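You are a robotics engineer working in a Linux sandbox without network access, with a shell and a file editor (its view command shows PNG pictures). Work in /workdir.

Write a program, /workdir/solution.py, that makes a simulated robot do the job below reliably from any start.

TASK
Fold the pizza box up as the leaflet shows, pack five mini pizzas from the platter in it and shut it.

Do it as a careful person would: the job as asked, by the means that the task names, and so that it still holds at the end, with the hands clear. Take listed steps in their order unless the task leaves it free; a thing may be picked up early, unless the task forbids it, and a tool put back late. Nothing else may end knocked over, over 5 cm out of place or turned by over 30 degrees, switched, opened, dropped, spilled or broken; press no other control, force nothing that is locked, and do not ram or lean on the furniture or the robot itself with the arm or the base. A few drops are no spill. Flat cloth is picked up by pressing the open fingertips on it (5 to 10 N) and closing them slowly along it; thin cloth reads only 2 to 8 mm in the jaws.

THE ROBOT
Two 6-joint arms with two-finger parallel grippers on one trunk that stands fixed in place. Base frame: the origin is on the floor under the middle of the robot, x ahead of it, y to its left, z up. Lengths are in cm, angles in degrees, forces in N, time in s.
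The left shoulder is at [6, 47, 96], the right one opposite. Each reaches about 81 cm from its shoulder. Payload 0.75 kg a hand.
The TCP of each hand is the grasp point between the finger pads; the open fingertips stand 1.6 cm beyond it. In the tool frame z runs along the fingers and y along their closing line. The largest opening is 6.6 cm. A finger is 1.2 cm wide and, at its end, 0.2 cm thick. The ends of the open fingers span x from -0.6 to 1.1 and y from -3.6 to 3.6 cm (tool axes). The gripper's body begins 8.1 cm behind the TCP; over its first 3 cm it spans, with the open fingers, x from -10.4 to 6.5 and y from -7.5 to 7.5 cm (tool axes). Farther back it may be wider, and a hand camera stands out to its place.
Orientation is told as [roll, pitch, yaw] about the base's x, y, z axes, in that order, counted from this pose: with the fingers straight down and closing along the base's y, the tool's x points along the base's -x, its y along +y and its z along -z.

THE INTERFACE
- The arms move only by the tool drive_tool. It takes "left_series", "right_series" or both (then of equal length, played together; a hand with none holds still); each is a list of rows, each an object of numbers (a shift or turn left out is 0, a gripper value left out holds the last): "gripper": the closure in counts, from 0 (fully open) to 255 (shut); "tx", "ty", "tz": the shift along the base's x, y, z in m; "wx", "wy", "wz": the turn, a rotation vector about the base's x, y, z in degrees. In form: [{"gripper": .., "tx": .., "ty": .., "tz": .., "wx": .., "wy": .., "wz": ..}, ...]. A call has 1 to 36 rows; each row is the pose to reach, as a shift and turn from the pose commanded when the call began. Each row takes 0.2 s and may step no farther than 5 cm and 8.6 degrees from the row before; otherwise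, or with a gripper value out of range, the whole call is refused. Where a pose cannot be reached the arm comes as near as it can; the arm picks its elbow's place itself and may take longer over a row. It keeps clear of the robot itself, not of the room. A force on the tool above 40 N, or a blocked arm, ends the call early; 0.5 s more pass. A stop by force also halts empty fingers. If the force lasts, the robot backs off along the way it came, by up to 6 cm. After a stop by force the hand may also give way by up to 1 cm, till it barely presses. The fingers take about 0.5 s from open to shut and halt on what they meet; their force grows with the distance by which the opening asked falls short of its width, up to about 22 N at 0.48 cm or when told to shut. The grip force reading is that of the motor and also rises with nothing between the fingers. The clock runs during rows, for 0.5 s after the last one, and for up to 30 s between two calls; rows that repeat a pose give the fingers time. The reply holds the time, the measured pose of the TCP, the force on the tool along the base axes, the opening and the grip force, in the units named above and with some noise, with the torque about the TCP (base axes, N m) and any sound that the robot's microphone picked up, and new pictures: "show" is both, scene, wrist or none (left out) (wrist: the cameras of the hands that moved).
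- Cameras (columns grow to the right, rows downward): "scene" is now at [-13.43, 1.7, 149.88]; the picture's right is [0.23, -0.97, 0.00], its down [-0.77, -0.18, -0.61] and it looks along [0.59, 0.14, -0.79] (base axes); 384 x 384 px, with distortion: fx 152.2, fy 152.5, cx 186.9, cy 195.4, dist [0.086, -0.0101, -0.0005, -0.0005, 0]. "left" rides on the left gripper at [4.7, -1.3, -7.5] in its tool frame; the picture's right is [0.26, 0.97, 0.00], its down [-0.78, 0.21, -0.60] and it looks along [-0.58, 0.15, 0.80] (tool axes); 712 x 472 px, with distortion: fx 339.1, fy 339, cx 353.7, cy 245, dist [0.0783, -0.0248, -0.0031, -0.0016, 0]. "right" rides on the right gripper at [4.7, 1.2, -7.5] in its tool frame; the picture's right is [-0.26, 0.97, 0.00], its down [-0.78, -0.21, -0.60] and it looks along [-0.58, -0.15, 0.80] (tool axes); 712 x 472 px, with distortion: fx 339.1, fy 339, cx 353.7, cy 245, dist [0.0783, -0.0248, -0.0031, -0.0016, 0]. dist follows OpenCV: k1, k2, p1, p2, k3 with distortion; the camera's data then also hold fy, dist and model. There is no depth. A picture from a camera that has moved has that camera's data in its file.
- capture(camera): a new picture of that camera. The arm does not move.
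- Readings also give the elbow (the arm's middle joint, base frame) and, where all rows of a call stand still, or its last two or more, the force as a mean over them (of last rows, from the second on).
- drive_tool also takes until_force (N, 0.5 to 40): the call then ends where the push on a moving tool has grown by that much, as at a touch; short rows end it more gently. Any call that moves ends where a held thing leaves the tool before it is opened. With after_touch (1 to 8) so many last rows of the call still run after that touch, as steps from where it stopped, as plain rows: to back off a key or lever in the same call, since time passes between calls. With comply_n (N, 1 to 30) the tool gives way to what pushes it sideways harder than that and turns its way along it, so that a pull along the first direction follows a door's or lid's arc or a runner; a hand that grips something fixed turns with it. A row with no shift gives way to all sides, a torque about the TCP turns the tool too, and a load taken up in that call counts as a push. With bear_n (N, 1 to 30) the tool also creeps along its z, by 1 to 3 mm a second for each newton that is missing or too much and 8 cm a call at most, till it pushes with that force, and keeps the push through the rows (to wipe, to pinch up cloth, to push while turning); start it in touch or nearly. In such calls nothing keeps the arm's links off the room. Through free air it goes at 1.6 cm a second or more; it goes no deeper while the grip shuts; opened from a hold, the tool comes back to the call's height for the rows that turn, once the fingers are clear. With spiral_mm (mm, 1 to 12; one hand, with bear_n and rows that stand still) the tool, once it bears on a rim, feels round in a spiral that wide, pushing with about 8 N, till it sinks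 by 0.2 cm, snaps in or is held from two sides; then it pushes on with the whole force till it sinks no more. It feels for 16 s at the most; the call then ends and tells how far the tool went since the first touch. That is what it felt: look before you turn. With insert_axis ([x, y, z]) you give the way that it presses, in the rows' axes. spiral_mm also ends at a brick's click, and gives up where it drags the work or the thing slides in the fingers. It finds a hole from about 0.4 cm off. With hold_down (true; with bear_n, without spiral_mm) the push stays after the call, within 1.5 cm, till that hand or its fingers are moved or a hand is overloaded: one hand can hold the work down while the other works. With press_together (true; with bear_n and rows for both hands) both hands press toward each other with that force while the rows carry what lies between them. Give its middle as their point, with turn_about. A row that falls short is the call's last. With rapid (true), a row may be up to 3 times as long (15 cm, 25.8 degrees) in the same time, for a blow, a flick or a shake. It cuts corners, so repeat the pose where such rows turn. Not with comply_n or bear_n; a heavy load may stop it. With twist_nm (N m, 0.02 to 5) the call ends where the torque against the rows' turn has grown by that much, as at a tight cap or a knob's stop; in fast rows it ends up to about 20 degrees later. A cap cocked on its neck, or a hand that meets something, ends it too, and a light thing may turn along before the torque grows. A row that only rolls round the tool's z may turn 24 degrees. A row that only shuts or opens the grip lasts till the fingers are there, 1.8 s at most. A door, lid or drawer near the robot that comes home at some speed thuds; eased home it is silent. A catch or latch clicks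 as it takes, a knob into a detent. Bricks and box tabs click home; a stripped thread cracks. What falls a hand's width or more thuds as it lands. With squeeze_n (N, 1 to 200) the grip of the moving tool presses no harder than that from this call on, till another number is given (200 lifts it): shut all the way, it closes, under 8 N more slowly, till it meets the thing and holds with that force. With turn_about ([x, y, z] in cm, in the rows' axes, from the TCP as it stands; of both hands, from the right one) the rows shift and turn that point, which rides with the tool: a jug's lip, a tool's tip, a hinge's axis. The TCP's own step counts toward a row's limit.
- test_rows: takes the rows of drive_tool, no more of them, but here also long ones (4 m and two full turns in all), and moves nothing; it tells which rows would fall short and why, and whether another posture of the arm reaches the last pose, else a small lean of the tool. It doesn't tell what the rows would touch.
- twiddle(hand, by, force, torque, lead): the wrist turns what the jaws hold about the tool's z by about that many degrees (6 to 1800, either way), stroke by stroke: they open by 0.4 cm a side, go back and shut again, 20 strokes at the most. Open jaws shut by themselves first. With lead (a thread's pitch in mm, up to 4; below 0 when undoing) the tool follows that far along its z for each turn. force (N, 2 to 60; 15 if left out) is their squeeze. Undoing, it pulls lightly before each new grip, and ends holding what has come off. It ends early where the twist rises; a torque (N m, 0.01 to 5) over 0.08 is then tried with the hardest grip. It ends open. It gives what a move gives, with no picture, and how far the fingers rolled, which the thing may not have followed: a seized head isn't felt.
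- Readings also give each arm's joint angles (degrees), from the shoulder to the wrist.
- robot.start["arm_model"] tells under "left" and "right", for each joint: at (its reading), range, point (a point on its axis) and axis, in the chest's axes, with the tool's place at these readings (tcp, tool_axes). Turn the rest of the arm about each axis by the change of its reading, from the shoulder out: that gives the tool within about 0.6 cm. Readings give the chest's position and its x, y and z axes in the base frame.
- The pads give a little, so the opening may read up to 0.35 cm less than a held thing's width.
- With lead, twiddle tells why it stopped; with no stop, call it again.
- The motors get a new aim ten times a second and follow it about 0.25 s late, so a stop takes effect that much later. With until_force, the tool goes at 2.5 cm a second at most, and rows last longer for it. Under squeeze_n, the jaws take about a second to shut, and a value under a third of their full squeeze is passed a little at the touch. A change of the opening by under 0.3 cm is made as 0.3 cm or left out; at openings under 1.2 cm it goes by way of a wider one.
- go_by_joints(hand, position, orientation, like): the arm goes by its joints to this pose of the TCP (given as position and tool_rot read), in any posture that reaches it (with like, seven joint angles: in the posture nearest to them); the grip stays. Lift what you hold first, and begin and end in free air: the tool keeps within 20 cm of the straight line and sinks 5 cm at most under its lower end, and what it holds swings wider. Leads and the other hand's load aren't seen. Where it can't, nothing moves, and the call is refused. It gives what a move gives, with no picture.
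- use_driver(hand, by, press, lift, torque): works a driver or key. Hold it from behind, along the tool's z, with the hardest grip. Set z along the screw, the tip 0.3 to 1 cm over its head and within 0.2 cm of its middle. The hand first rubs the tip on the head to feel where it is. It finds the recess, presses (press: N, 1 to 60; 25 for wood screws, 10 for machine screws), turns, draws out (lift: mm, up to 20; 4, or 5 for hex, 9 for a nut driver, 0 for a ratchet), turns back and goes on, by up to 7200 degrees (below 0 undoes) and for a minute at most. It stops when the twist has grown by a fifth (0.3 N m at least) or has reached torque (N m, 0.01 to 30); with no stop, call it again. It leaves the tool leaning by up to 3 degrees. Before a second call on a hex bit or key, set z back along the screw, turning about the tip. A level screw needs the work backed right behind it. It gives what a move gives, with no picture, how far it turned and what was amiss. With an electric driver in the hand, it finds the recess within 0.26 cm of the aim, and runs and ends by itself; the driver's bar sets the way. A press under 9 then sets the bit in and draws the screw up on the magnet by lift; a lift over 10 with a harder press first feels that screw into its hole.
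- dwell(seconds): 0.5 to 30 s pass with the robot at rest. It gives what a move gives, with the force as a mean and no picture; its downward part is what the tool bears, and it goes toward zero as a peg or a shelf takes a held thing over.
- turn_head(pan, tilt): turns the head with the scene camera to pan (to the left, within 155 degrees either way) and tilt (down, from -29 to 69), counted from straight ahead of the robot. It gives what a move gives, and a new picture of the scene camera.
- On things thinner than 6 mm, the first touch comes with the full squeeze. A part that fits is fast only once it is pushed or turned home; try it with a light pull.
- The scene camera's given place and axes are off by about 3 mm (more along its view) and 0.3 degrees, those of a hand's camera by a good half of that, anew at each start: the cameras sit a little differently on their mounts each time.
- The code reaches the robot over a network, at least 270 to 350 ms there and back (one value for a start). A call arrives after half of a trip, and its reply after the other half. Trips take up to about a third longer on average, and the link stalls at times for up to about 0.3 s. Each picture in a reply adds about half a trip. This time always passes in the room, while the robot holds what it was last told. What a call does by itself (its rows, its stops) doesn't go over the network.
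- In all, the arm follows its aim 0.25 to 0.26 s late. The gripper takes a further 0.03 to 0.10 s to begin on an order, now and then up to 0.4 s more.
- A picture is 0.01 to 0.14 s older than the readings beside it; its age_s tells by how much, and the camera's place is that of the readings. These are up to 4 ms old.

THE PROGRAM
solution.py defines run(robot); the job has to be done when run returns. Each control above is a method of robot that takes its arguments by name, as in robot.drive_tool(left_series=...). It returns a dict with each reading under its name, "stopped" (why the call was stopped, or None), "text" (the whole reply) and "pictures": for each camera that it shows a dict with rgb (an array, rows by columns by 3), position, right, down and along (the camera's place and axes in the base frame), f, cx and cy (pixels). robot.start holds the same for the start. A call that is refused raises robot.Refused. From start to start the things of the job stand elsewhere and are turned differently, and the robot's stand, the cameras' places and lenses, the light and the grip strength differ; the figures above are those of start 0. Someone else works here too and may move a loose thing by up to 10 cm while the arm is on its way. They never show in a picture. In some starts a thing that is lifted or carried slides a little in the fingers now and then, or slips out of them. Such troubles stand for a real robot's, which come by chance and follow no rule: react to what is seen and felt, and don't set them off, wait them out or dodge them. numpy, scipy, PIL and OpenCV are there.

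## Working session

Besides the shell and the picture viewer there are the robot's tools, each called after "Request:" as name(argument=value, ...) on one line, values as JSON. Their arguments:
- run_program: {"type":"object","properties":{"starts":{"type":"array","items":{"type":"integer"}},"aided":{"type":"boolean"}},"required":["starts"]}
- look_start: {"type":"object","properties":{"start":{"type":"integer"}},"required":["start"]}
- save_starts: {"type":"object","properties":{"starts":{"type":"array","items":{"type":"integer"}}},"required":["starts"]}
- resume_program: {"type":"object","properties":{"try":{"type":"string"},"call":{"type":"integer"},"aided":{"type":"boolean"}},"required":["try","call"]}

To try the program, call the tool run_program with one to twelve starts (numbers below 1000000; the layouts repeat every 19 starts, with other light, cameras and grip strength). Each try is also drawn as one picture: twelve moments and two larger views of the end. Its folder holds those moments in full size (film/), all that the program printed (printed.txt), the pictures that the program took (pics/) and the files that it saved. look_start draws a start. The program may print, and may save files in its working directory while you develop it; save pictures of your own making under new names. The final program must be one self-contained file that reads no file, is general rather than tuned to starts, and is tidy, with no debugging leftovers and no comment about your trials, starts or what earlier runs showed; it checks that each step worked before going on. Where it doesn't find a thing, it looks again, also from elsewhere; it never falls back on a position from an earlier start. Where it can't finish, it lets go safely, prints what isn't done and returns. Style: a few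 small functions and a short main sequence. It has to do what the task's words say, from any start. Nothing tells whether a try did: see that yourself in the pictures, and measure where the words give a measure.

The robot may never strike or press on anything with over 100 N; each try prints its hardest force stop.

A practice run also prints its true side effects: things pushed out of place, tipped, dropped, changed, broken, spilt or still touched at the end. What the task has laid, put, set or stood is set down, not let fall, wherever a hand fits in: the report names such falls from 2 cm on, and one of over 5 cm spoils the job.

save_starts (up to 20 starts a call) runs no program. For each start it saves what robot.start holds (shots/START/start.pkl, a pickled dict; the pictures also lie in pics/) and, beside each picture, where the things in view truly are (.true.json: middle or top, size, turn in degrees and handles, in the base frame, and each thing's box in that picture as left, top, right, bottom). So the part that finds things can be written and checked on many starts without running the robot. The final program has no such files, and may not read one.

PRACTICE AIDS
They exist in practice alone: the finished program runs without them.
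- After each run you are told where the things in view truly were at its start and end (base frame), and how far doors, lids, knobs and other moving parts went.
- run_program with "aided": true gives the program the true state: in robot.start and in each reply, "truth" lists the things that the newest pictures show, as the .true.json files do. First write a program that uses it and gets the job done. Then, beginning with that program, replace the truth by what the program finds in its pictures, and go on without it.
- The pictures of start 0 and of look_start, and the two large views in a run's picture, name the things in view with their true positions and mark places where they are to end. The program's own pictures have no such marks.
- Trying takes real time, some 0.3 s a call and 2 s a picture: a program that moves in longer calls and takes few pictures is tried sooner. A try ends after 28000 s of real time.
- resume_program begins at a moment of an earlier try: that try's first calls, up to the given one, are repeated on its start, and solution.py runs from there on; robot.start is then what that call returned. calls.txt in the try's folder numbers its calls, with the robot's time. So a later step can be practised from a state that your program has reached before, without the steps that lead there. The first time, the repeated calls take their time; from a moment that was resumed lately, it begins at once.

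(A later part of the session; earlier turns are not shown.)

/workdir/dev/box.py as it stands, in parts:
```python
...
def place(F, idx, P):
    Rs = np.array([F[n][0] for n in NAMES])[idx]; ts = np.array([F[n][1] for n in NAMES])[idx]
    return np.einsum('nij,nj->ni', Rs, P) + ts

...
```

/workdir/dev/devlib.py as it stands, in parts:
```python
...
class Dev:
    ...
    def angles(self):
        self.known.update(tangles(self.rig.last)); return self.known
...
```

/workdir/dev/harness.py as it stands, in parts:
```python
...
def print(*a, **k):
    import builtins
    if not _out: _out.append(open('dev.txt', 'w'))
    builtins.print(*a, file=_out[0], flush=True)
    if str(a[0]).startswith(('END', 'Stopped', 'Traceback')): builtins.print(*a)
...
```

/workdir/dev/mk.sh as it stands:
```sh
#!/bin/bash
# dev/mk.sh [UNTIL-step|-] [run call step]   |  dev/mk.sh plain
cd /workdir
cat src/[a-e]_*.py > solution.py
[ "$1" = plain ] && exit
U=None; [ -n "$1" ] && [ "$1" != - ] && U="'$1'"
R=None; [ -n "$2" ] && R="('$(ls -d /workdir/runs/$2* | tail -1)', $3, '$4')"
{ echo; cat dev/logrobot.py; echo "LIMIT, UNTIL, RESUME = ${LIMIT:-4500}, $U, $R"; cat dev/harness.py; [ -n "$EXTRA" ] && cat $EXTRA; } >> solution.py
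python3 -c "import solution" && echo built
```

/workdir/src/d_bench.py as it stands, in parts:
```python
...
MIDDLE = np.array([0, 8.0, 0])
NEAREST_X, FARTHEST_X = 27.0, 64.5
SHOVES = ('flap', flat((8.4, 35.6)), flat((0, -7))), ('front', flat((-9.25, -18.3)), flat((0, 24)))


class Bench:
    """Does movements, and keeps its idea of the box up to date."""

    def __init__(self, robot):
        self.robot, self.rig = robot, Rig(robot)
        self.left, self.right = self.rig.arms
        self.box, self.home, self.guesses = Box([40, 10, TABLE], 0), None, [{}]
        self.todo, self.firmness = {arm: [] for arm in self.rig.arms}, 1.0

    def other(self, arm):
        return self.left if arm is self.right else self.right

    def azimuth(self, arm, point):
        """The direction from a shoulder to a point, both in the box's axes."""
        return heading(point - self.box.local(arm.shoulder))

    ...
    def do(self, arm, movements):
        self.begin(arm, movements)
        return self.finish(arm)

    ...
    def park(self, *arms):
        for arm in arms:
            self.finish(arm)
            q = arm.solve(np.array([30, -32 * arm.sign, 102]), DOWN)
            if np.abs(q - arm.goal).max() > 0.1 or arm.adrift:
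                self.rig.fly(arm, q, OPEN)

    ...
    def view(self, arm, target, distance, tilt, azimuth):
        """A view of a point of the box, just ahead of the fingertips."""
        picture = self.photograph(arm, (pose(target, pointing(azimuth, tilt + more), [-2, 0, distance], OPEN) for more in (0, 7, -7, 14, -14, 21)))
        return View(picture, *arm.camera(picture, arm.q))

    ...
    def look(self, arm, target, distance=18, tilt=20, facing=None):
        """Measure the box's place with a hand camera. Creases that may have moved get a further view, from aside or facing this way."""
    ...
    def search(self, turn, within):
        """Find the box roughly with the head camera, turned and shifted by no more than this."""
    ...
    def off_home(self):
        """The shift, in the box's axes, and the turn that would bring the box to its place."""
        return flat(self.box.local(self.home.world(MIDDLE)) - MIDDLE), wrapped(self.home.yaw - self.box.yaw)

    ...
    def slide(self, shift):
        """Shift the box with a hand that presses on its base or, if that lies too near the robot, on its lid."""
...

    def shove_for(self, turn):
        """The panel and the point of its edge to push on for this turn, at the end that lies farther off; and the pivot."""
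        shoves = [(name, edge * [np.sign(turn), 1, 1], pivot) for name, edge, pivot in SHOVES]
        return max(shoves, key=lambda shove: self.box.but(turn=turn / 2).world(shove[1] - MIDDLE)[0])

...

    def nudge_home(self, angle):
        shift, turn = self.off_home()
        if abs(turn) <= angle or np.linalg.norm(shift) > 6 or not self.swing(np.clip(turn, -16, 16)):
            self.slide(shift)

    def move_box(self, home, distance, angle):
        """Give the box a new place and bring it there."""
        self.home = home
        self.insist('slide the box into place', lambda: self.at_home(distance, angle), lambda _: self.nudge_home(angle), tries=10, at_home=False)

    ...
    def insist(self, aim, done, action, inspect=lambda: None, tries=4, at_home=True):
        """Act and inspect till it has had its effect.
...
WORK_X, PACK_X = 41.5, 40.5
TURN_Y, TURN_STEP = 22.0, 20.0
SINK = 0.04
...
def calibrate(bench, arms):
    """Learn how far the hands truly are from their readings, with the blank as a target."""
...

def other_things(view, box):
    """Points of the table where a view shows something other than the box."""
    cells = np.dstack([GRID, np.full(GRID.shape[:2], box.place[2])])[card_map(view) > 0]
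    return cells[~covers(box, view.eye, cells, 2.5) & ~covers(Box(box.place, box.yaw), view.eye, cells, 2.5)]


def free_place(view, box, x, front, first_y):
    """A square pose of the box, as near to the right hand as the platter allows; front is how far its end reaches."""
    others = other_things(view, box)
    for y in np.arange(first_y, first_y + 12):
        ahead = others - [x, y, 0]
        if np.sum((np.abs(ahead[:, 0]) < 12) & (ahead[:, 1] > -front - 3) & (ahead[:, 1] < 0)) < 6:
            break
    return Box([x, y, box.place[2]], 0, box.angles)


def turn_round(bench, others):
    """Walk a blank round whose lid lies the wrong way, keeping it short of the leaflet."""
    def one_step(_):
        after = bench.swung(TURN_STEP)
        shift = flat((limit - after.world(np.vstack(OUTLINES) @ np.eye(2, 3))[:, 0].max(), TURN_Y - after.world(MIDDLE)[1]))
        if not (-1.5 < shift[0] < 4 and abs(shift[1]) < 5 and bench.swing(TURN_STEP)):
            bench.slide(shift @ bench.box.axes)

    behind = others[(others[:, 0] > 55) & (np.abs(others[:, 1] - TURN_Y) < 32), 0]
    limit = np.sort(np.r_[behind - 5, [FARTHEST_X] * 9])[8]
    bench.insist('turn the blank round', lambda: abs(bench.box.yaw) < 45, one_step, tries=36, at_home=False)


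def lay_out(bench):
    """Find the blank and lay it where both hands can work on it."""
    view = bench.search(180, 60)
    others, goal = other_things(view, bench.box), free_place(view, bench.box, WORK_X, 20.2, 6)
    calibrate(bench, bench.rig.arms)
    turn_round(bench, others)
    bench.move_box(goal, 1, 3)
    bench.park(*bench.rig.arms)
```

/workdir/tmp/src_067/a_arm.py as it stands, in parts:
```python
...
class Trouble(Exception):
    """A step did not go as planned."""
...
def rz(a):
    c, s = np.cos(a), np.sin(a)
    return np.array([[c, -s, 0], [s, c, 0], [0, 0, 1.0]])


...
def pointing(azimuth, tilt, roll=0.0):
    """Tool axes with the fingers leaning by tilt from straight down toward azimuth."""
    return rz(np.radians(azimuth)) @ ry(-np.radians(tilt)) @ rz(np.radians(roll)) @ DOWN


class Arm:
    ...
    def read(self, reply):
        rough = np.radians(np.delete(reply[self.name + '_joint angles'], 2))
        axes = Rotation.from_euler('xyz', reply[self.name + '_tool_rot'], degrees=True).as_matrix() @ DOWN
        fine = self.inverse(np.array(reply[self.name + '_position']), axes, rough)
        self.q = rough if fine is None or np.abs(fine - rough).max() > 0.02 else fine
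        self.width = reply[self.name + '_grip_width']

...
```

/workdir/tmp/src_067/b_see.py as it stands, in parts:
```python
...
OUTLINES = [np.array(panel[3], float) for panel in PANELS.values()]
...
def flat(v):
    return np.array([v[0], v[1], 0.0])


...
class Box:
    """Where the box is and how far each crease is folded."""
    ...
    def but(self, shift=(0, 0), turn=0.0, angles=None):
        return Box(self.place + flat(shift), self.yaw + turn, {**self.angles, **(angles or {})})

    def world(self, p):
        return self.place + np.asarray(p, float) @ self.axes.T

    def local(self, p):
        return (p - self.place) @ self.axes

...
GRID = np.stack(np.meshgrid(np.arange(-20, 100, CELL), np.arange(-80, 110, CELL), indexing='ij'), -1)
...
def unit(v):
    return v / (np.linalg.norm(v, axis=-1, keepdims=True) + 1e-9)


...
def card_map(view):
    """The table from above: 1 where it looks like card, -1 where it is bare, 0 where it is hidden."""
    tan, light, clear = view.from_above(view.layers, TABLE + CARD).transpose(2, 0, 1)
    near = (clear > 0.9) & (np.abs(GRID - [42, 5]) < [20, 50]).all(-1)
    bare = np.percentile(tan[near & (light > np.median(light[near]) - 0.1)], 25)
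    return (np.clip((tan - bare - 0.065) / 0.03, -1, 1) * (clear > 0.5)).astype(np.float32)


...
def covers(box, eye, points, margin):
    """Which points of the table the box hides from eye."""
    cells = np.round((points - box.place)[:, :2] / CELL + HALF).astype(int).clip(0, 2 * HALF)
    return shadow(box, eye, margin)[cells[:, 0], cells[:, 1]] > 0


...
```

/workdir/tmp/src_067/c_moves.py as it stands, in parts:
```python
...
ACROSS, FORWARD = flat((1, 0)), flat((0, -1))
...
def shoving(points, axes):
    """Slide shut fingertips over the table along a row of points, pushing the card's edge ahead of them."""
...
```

View /tmp/m.png

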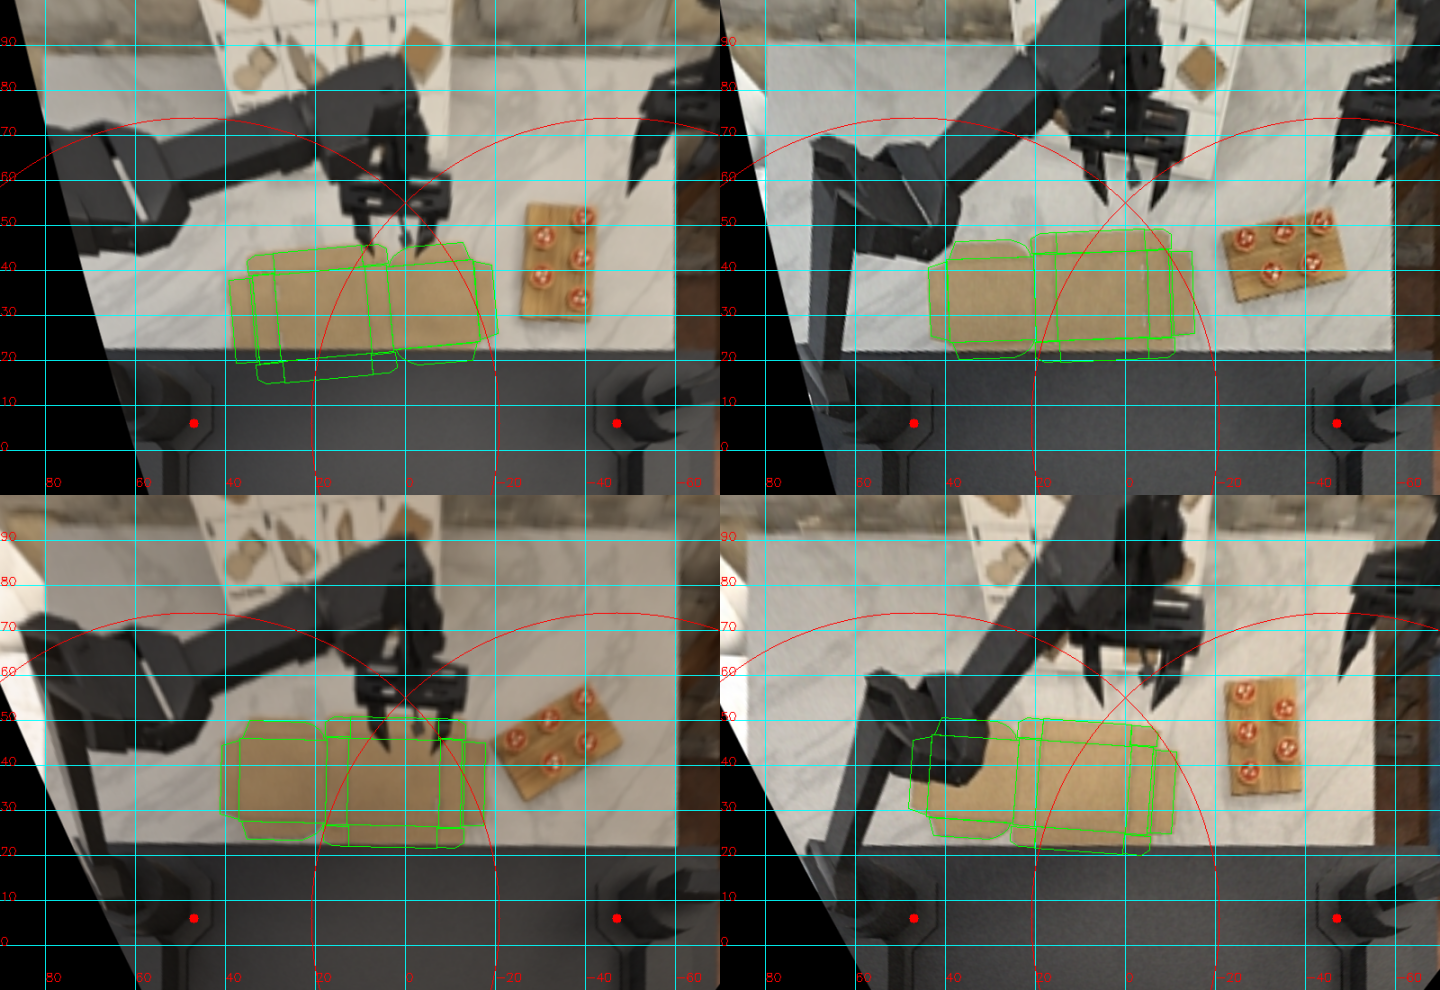

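```bash
cd /workdir; python3 - <<'E'
import re
s=open('src/d_bench.py').read()
s=s.replace("""SHOVES = ('flap', flat((8.4, 35.6)), flat((0, -7))), ('front', flat((-9.25, -18.3)), flat((0, 24)))
""","""SHOVES = ('wing+', (13.15, 28), -12), ('front', (-9.25, -18.3), 24), ('flap', (8.4, 35.6), -7)
""")
a=s.index("    def shove_for(self, turn):"); b=s.index("    def nudge_home")
s=s[:a]+'''    def shoves(self, turn):
        """The ways to turn the box by drawing an edge toward a shoulder: the arm, the fingertips' path and the box afterwards."""
        for name, (u, v), pivot_v in SHOVES:
            edge, pivot, turned = flat((u * np.sign(turn), v)), flat((0, pivot_v)), rz(np.radians(turn))
            out = ACROSS * np.sign(edge[0])
            path = [edge + out * 1.8] + [pivot + rz(np.radians(a)) @ (edge - pivot) for a in np.linspace(0, turn, 5)]
            for arm in sorted(self.rig.arms, key=lambda arm: np.linalg.norm(self.box.local(arm.shoulder) - edge)):
                if self.box.angles[name] <= 10 and unit(flat(self.box.local(arm.shoulder) - edge)) @ out < 0.15:
                    yield arm, path, self.box.but(self.box.axes @ (pivot - turned @ pivot), turn)

    def swing(self, turn, limit=np.inf):
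        """Turn the box, with no part of it beyond limit; gives whether a hand had room for that."""
        for arm, path, after in self.shoves(turn):
            if all(NEAREST_X <= self.box.world(point)[0] <= FARTHEST_X for point in path) and far_end(after) <= limit:
                self.park(self.other(arm))
                self.do(arm, (shoving(path, pointing(self.azimuth(arm, path[1]), tilt)) for tilt in (5, 15, 25, 35)))
                self.box = after
                self.look(arm, MIDDLE, 22)
                return True
        return False

'''+s[b:]
s=s.replace('''class Bench:
''','''def far_end(box):
    """How far ahead of the robot a flat blank ends."""
    return box.world(np.vstack(OUTLINES) @ np.eye(2, 3))[:, 0].max()


class Bench:
''')
open('src/d_bench.py','w').write(s)
E
grep -n "def flat\|def unit\|def wrapped\|def heading" -A3 src/a_arm.py; grep -n "class Box" -A48 src/b_see.py; sed -n 80,140p dev/mock.py
```

```text
47:def heading(v):
48-    return np.degrees(np.arctan2(v[1], v[0]))
49-
50-
51:def wrapped(degrees):
52-    return (degrees + 180) % 360 - 180
53-
54-
64:class Box:
65-    """Where the box is and how far each crease is folded."""
66-
67-    def __init__(self, place, yaw, angles=None):
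68-        self.place, self.yaw = np.array(place, float), wrapped(yaw)
69-        self.angles = dict(dict.fromkeys(NAMES[1:], 0.0), **(angles or {}))
70-        self.axes = rz(np.radians(yaw))
71-
72-    def but(self, shift=(0, 0), turn=0.0, angles=None):
73-        return Box(self.place + flat(shift), self.yaw + turn, {**self.angles, **(angles or {})})
74-
75-    def world(self, p):
76-        return self.place + np.asarray(p, float) @ self.axes.T
77-
78-    def local(self, p):
79-        return (p - self.place) @ self.axes
80-
81-    def hand(self, pose):
82-        """A hand's pose (TCP, axes, gap, push) taken from the box's axes to the base frame."""
83-        p, axes, gap, push = pose
84-        return self.world(p), self.axes @ axes, gap, self.axes @ push
85-
86-    def frames(self):
87-        """For each panel, the turn and shift that take points of the flat blank to the base frame."""
88-        turns, shifts = [self.axes], [self.place + UP * CARD / 2]
89-        for name, (parent, crease, out, _) in list(PANELS.items())[1:]:
90-            (c, s), e, h, i = cos_sin(self.angles[name]), flat(out), flat(crease), NAMES.index(parent)
91-            fold = np.eye(3) + (c - 1) * (np.outer(e, e) + np.outer(UP, UP)) + s * (np.outer(UP, e) - np.outer(e, UP))
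92-            turns.append(turns[i] @ fold)
93-            shifts.append(shifts[i] + turns[i] @ (h - fold @ h))
94-        return np.array(turns), np.array(shifts)
95-
96-    def point(self, name, p):
97-        """A point of a panel, given as in the flat blank, in the box's own axes."""
98-        return self.local(carry(self.frames(), [NAMES.index(name)], [p])[0])
99-
100-
101-def carry(frames, panels, points):
102-    return np.einsum('nij,nj->ni', frames[0][panels], points) + frames[1][panels]
103-
104-
105-def first_hit(frames, eye, points):
106-    """The nearest panel on each ray from eye through a point (or -1), and the share of the way to the point."""
107-    nearest, which = np.full(len(points), np.inf), np.full(len(points), -1)
108-    for i, (turn, shift) in enumerate(zip(*frames)):
109-        start, ray = (eye - shift) @ turn, (points - eye) @ turn
110-        share = -start[2] / np.where(np.abs(ray[:, 2]) < 1e-9, 1e-9, ray[:, 2])
111-        outside = (start[:2] + share[:, None] * ray[:, :2]) @ OUTWARD[i].T - (OUTLINES[i] * OUTWARD[i]).sum(1)
112-        hit = (share > 0) & (share < nearest) & (outside.max(1) < 0.17)
        if not tr: return
        hh=min(apart(arm_balls(bench.left,q['left'],g['left']),arm_balls(bench.right,q['right'],g['right'])) for _,q,g in tr)
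        name=tr[0][0]; arm=bench.rig.arms[name=='right']
        balls=[arm_balls(arm,q[name],g[name]) for _,q,g in tr]
        bc=min((box_clear(bench.box,B if flight else B[10:]) for B in balls),key=lambda x:x[0])
        low=min((B[(0 if flight else 10):,2]-B[(0 if flight else 10):,3]).min() for B in balls)-74
        deck=min(np.min(np.hypot(np.maximum(B[:,0]-17,0),np.maximum(B[:,2]-83.3,0))-B[:,3]) for B in balls)
        flag=('HANDS ' if hh<1.5 else '')+('BOX ' if bc[0]<(1 if flight else 0.3) else '')+('LOW ' if low<(3 if flight else 1) else '')+('DECK ' if deck<1.5 else '')
        q=np.degrees([t[1][name] for t in tr])
        if verbose or flag: print('  %-5s %-28s rows %3d hands %5.1f box %5.1f %-14s low %4.1f deck %4.1f q5 %4.0f..%4.0f q3>%3.0f %s'%(name,what,len(tr),hh,bc[0],bc[1],low,deck,q[:,4].min(),q[:,4].max(),q[:,2].min(),flag))
    def caller():
        return '/'.join([f.name for f in traceback.extract_stack() if f.filename.endswith(('d_bench.py','e_job.py')) and f.name not in ('<lambda>','insist','do','begin','go_on','finish','photograph','view')][-2:])
    fly0,play0=bench.rig.fly,bench.rig.play; state={'fly':False}
    def fly(arm,q,gap):
        state['fly']=True; fly0(arm,q,gap); state['fly']=False; report('fly '+caller(),True)
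    def play(arm,plan,**o):
        for q,g,_ in plan: robot.trace.append((arm.name,{a.name:(q if a is arm else a.goal) for a in bench.rig.arms},{a.name:(g if a is arm else a.gap) for a in bench.rig.arms}))
        r=play0(arm,plan,**o)
        if not state['fly']: report(caller(),False)
        return r
    bench.rig.fly,bench.rig.play=fly,play
    begin0=bench.begin
    def begin(arm,movements):
        k=[0]
        def counted():
            for m in movements:
                k[0]+=1; yield m
        r=begin0(arm,counted())
        if k[0]>1: print('        (choice %d) %s'%(k[0],caller()))
        return r
    bench.begin=begin
    class View:
        def __init__(s,*a): pass
    Arm.camera=lambda s,p,q:(None,None)
    bench.overview=lambda attempt=0: robot.turn_head()
    def look(arm,target,distance=18,tilt=20,facing=None):
        # the world changes first
        had=any(bench.guesses); bench.box=bench.guessed(bench.guesses[0]); bench.guesses=[{}]
        a=bench.box.angles
        for e in ('back ear+','back ear-'): pass
        target=np.array(target,float)
        if had: bench.view(arm,target,*((distance+4,tilt-12,bench.azimuth(arm,target)+40*arm.sign) if facing is None else (16,5,facing)))
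        bench.view(arm,target,distance,tilt,bench.azimuth(arm,target))
    bench.look=look
    find_box=lambda view,boxes,within: Box([*tb['centre'][:2],74],tb['yaw']) if within>50 else bench.box
    other_things=lambda view,box: np.array([[64.,25,74]]*20)
    def calibrate(bench,arms):
        for arm in arms: take_shots(bench,arm)
    free_place=lambda view,box,x,front,y: Box([x+jitter[0],y+1+jitter[1],74],jitter[2],box.angles)
    def pizzas_in_box(bench):
        t=np.array([-2.5,-2.5,0]); bench.look(bench.right,t,26,10); bench.view(bench.right,t,24,10,bench.azimuth(bench.right,t)+35); return list(packed)
    def next_pizza(bench):
        return bench.box.local(pizzas[len(packed)%len(pizzas)])
    def close_sight(bench,source):
        bench.go_on(bench.right); return source,True
    global aim_at_pizza
    if not hasattr(main,'pack0'): main.pack0=aim_at_pizza
    def aim_at_pizza(bench,target): main.pack0(bench,target); packed.append(target)
    for step in STEPS:
        if verbose: print(step.__name__, 'calls',robot.calls,'clock',round(robot.clock),'pics',robot.pics)
        robot.thin=step.__name__=='roll_front'
```

```bash
cd /workdir; python3 - <<'E'
s=open('src/d_bench.py').read()
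a=s.index("    def shoves(self, turn):"); b=s.index("    def nudge_home")
s=s[:a]+'''    def shoves(self, turn):
        """The ways to turn the box by drawing an edge toward a shoulder: the arm, the fingertips' path and the box afterwards."""
        for name, (u, v), pivot_v in SHOVES:
            edge, pivot, out = flat((u * np.sign(turn), v)), flat((0, pivot_v)), ACROSS * np.sign(u * turn)
            path = [edge + out * 1.8] + [pivot + rz(np.radians(a)) @ (edge - pivot) for a in np.linspace(0, turn, 5)]
            for arm in sorted(self.rig.arms, key=lambda arm: np.linalg.norm(self.box.local(arm.shoulder) - edge)):
                if self.box.angles[name] <= 10 and unit(flat(self.box.local(arm.shoulder) - edge)) @ out < 0.15:
                    yield arm, np.array(path), self.box.but(self.box.axes @ (pivot - rz(np.radians(turn)) @ pivot), turn)

    def swing(self, arm, path, after):
        self.park(self.other(arm))
        self.do(arm, (shoving(path, pointing(self.azimuth(arm, path[1]), tilt)) for tilt in (5, 15, 25, 35)))
        self.box = after
        self.look(arm, MIDDLE, 22)

'''+s[b:]
a=s.index("    def nudge_home"); b=s.index("    def move_box")
s=s[:a]+'''    def nudge_home(self, angle):
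        shift, turn = self.off_home()
        if abs(turn) > angle and np.linalg.norm(shift) <= 6:
            for arm, path, after in self.shoves(np.clip(turn, -16, 16)):
                if self.box.world(path)[:, 0].max() <= FARTHEST_X:
                    return self.swing(arm, path, after)
        self.slide(shift)

'''+s[b:]
a=s.index("def far_end(box):"); b=s.index("class Bench:")
s=s[:a]+s[b:]
a=s.index("def other_things("); 
s=s[:a]+'''def free_place(view, box, x, front, first_y):
    """A square pose of the box, as near to the right hand as the platter allows; front is how far its end reaches."""
    cells = np.dstack([GRID, np.full(GRID.shape[:2], box.place[2])])[card_map(view) > 0]
    others = cells[~covers(box, view.eye, cells, 2.5) & ~covers(Box(box.place, box.yaw), view.eye, cells, 2.5)]
    for y in np.arange(first_y, first_y + 12):
        ahead = others - [x, y, 0]
        if np.sum((np.abs(ahead[:, 0]) < 12) & (ahead[:, 1] > -front - 3) & (ahead[:, 1] < 0)) < 6:
            break
    return Box([x, y, box.place[2]], 0, box.angles)


def turn_round(bench):
    """Walk round a blank whose lid lies the wrong way, between the robot and the leaflet."""
    def leeway(shove):
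        """How far back and ahead the box might be slid before this shove."""
        corners = np.vstack(OUTLINES) @ np.eye(2, 3)
        return NEAREST_X - bench.box.world(shove[1])[:, 0].min(), CLEAR_X - max(box.world(corners)[:, 0].max() for box in (bench.box, shove[2]))

    def one_step(_):
        shove = max(bench.shoves(min(-bench.box.yaw % 360, TURN_STEP)), key=lambda shove: np.diff(leeway(shove)), default=None)
        if shove is None:
            raise Trouble('no edge to push on')
        (back, ahead), aside = leeway(shove), TURN_Y - shove[2].world(MIDDLE)[1]
        if back < 1 and -1 < ahead < 5 and abs(aside) < 6:
            bench.swing(*shove)
        else:
            bench.slide(flat((max(ahead - 2, (back + ahead) / 2), aside)) @ bench.box.axes)

    bench.insist('turn the blank round', lambda: abs(bench.box.yaw) < 8, one_step, tries=48, at_home=False)


def lay_out(bench):
    """Find the blank and lay it where both hands can work on it."""
    goal = free_place(bench.search(180, 60), bench.box, WORK_X, 20.2, 6)
    calibrate(bench, bench.rig.arms)
    if abs(bench.box.yaw) > 60:
        turn_round(bench)
    bench.move_box(goal, 1, 3)
    bench.park(*bench.rig.arms)


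'''
s=s.replace("TURN_Y, TURN_STEP = 22.0, 20.0","CLEAR_X, TURN_Y, TURN_STEP = 57.5, 22.0, 16.0")
open('src/d_bench.py','w').write(s)
E
tail -c 300 tmp/src_067/d_bench.py | cat -A | tail -4; head -c 100 src/e_job.py | cat -A | head -3; sed -n 335,352p tmp/src_067/d_bench.py; grep -n "def lay_out" -A10 tmp/src_067/d_bench.py
cat > tmp/x68.py <<'E'
_sw0, _sl0 = Bench.swing, Bench.slide
def _sw(self, arm, path, after):
    p = self.box.world(path); _sw0(self, arm, path, after); print('swing', arm.name, path[1][:2], p[0][:2], p[-1][:2], self.box.world(MIDDLE)[:2], round(self.box.yaw))
def _sl(self, shift):
    r = _sl0(self, shift); print('slide', self.box.axes @ shift, self.box.world(MIDDLE), round(self.box.yaw))
Bench.swing, Bench.slide = _sw, _sl
STEPS = STEPS[:1]
E
grep -n "flat =\|def flat\|def unit\|unit =" -A2 src/*.py | head; EXTRA=tmp/x68.py timeout 300 python3 dev/mock.py 7 | cut -c1-170
```

```text
    goal = free_place(view, bench.box, WORK_X, 20.2, 6)$
    calibrate(bench, bench.rig.arms)$
    bench.move_box(goal, 1, 3)$
    bench.park(*bench.rig.arms)$
# ---------------------------------------------------------------- the job$
$
def about(angles, spread316:def lay_out(bench):
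317-    """Find the blank and lay it where both hands can work on it."""
318-    view = bench.search(180, 60)
319-    goal = free_place(view, bench.box, WORK_X, 20.2, 6)
320-    calibrate(bench, bench.rig.arms)
321-    bench.move_box(goal, 1, 3)
322-    bench.park(*bench.rig.arms)
src/b_see.py:51:def flat(v):
src/b_see.py-52-    return np.array([v[0], v[1], 0.0])
src/b_see.py-53-
--
src/b_see.py:130:def unit(v):
src/b_see.py-131-    return v / (np.linalg.norm(v, axis=-1, keepdims=True) + 1e-9)
src/b_see.py-132-
start 7
        (choice 2) lay_out/take_shots
slide [ 8.  12.8  0. ] [38.9 23.  74. ] -175
swing left [ -9.2 -18.3] [47.6 50.2] [33.7 49.9] [34.5 22. ] -159
slide [-6.8 -2.   0. ] [27.7 20.  74. ] -159
        (choice 2) one_step/swing
swing left [ 8.4 35.6] [28.  -9.4] [41.2 -5.1] [31.3 22. ] -143
slide [-7.6 -3.   0. ] [23.7 19.  74. ] -143
        (choice 2) one_step/swing
swing left [ 8.4 35.6] [32.2 -9.1] [43.6 -1.3] [26.6 22. ] -127
slide [-4.3 -3.7  0. ] [22.4 18.3 74. ] -127
        (choice 2) one_step/swing
swing left [ 8.4 35.6] [38.3 -6.4] [47.2  4.3] [24.4 22. ] -111
swing left [ 8.4 35.6] [46.5  2.6] [52.1 15.3] [25.3 26.1] -95
slide [-0.9 -8.2  0. ] [24.4 17.8 74. ] -95
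        (choice 2) one_step/swing
swing left [ 8.4 35.6] [51.   5.3] [52.9 19. ] [24.2 22. ] -79
swing left [ 8.4 35.6] [53.2 17.3] [51.3 31. ] [22.8 25.9] -63
slide [ 2.1 -7.4  0. ] [25.  18.6 74. ] -63
swing left [ 8.4 35.6] [54.2 22. ] [48.5 34.7] [22.6 22. ] -47
slide [ 5.5 -2.6  0. ] [28.1 19.4 74. ] -47
swing left [ 8.4 35.6] [55.2 30.7] [46.3 41.3] [24.8 22. ] -31
slide [ 6.9 -2.2  0. ] [31.7 19.8 74. ] -31
swing left [13.2 28. ] [54.8 29.3] [44.5 37.9] [26.6 22. ] -15
slide [ 9.9 -0.7  0. ] [36.5 21.3 74. ] -15
swing left [13.2 28. ] [56.1 36.8] [44.5 42. ] [31.3 22. ] 0
slide [10.2 -7.   0. ] [41.5 15.  74. ] 0
7 done calls 145 clock 417 pics 33 
```

```bash
cd /workdir; python3 - <<'E'
s=open('src/d_bench.py').read()
s=s.replace("""                if self.box.world(path)[:, 0].max() <= FARTHEST_X:""","""                if all(NEAREST_X <= x <= FARTHEST_X for x, _, _ in self.box.world(path)):""")
open('src/d_bench.py','w').write(s)
E
EXTRA=tmp/x68.py timeout 500 python3 dev/mock.py 2 9 13 18 3 | cut -c1-170; timeout 300 python3 dev/mock.py 7 | cut -c1-170 | tail -30; cat dev/harness.py | head -70
```

```text
start 2
swing left [13.2 28. ] [61.  31.5] [49.5 38.7] [34.  20.4] -7
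slide [ 7.5 -5.4  0. ] [41.5 15.  74. ] -7
swing left [13.2 28. ] [58.8 33. ] [52.2 35.1] [39.1 15.1] 0
slide [ 2.4 -0.1  0. ] [41.5 15.  74. ] 0
2 done calls 54 clock 141 pics 17 
start 9
        (choice 2) nudge_home/swing
swing left [13.2 28. ] [63.5 21.4] [52.6 29.3] [35.9 12.1] -11
slide [5.6 2.9 0. ] [41.5 15.  74. ] -11
swing left [13.2 28. ] [60.  31.8] [50.8 35.4] [37.7 15.4] 0
slide [ 3.8 -0.4  0. ] [41.5 15.  74. ] 0
9 done calls 54 clock 142 pics 17 
start 13
        (choice 3) lay_out/take_shots
        (choice 2) lay_out/take_shots
        (choice 3) nudge_home/swing
swing right [  9.2 -18.3] [56.8 -4.2] [43.9 -9.3] [33.7 16.6] 2
slide [ 7.8 -1.6  0. ] [41.5 15.  74. ] 2
13 done calls 44 clock 116 pics 15 
start 18
slide [-3.9  0.2  0. ] [41.5 15.  74. ] -22
swing left [13.2 28. ] [62.9 27.9] [51.3 34.9] [36.1 16.3] -6
swing left [13.2 28. ] [53.1 34.7] [47.2 36.5] [34.  16.5] 0
slide [ 7.5 -1.5  0. ] [41.5 15.  74. ] 0
18 done calls 54 clock 141 pics 17 
start 3
        (choice 3) lay_out/take_shots
        (choice 2) lay_out/take_shots
        (choice 3) nudge_home/swing
swing right [  9.2 -18.3] [60.  -9.5] [ 51.  -12.1] [41.7 14.2] 0
3 done calls 37 clock 97 pics 14 
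start 7
        (choice 2) lay_out/take_shots
        (choice 2) one_step/swing
        (choice 2) one_step/swing
        (choice 2) one_step/swing
        (choice 2) one_step/swing
        (choice 3) nick/look_at_flap
        (choice 3) curl/look_at_flap
        (choice 3) curl/look_at_flap
        (choice 3) curl/look_at_flap
        (choice 4) tuck_ears/tuck_ear
        (choice 4) raise_front
        (choice 3) one_more/aim_at_pizza
7 done calls 519 clock 1511 pics 115 


# ================================================================ DEV HARNESS
import pickle, traceback, sys
np.set_printoptions(precision=2, suppress=True, linewidth=200)
SHORT = {'left side': 'side-', 'right side': 'side+', 'left front ear': 'front ear-', 'right front ear': 'front ear+', 'left back ear': 'back ear-', 'right back ear': 'back ear+',
         'front wall': 'front', 'wall top': 'top', 'inner wall': 'inner', 'back wall': 'back', 'lid': 'lid', 'lid flap': 'flap', 'left lid wing': 'wing-', 'right lid wing': 'wing+'}
def _ab(n): return n.replace('front ear', 'fe').replace('back ear', 'be')
_plain_run = run
_out = []
def print(*a, **k):
    import builtins
    if not _out: _out.append(open('dev.txt', 'w'))
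    builtins.print(*a, file=_out[0], flush=True)
    if str(a[0]).startswith(('END', 'Stopped', 'Traceback')): builtins.print(*a)
def run(robot):
    log = Log(robot, LIMIT); base = RESUME[1] if RESUME else 0; last = {}
    put0 = log.put
    def put(name, kw, rep):
        last['rep'] = rep; put0(name, kw, rep)
        if rep.get('stopped') or 'heard' in rep.get('text', '') or 'out of reach' in rep.get('text', ''):
            print('  #%d %s' % (base + log.n - 1, rep.get('stopped') or ''), *[l[:120] for l in rep['text'].split('\n') if 'heard' in l or 'out of reach' in l])
    log.put = put
    def truth():
        T = last['rep'].get('truth') or []
        b = [np.array([*t['centre'][:2], t['yaw']]) for t in T if t['name'] == 'pizza box']
        return (b[0] if b else None), {SHORT[t['name'][10:]]: t['now'] for t in T if t['name'][10:] in SHORT}
    def state(bench):
        return dict(arms=[dict(vars(a)) for a in bench.rig.arms], heard=bench.rig.heard, todo=[bench.todo[a] for a in bench.rig.arms],
                    boxes=[b and (b.place, b.yaw, b.angles) for b in (bench.box, bench.home)], guesses=bench.guesses, step=last.get('step'),
                    more={k: v for k, v in vars(bench).items() if k not in ('robot', 'rig', 'left', 'right', 'box', 'home', 'guesses', 'todo')})
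    def save(bench): pickle.dump(state(bench), open('st_%03d.pkl' % (base + log.n - 1), 'wb'))
    def show(bench, what):
        b, a = truth(); box = bench.box
        err = '' if b is None else 'err %.2f %.2f %.1f' % (*(box.place[:2] - b[:2]), wrapped(box.yaw - b[2]))
        pairs = ['%s %.0f/%s' % (_ab(n), v, '%.0f' % a[n] if n in a else '?') for n, v in box.angles.items()
                 if n in last.get('unsure', ()) or abs(v - a.get(n, v)) > 4]
        print('#%d %.0fs %s (%.1f %.1f %.0f) %s %s | %s' % (base + log.n - 1, last.get('clock', 0), what, *box.place[:2], box.yaw, err, last.get('fit', ''), ' '.join(pairs)), flush=True)
        last['fit'] = ''
    def caller(): return [f.name for f in traceback.extract_stack()[:-2] if f.name not in ('<lambda>', 'insist')][-1]
    look0, search0, track0, insist0, calib0, fit0 = Bench.look, Bench.search, track, Bench.insist, calibrate, fit_arms
    def look(self, *a, **k):
        last['unsure'] = [n for g in self.guesses for n in g]
        log.note = dict(look=state(self), args=(a[0].name, a[1:]))
        try: return look0(self, *a, **k)
        finally: last['clock'] = last['rep'].get('clock', 0); show(self, caller()); save(self)
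    def search(self, *a, **k):
        try: return search0(self, *a, **k)
        finally: show(self, 'search')
    def tracked(*a, **k):
        f = track0(*a, **k); last['fit'] = last.get('fit', '') + '[%d %.2f]' % (f.count, f.agreement); return f
    def calib(bench, arms):
        try: calib0(bench, arms)
        finally:
            show(bench, 'calibrated z %.2f' % bench.box.place[2]); save(bench)
            for a in arms: print('   ', a.name, np.degrees(a.error[:6]), a.error[6:9], np.degrees(a.error[9:]), a.softness[:, 1:3].ravel())
    def fitted(arms, sights, touches, box):
        before = [round(float((p + R @ lowest(R, 0))[2] - last['bench'].box.place[2] - CARD), 2) for p, R in (a.pose(q) for a, q in touches)]
        r = fit0(arms, sights, touches, box); print('    misfit', ' '.join('%s%.1f' % (s[0].name[0], m) for s, m in zip(sights + touches, r[1])), before); return r
    Bench.look, Bench.search = look, search; globals().update(track=tracked, calibrate=calib, fit_arms=fitted)
    init0 = Bench.__init__
    def init(self, robot):
        init0(self, robot); last['bench'] = self
        if RESUME:
            s = pickle.load(open(RESUME[0] + '/st_%03d.pkl' % RESUME[1], 'rb'))
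            for a, d, t in zip(self.rig.arms, s['arms'], s['todo']): vars(a).update(d); self.todo[a] = t
            self.box, self.home = [b and Box(*b) for b in s['boxes']]; self.guesses, self.rig.heard = s['guesses'], s['heard']; vars(self).update(s['more'])
    Bench.__init__ = init
    names = [s.__name__ for s in STEPS]
    first = names.index(RESUME[2]) if RESUME else 0
```

```bash
cd /workdir; LIMIT=4200 dev/mk.sh -
```

```text
built
```

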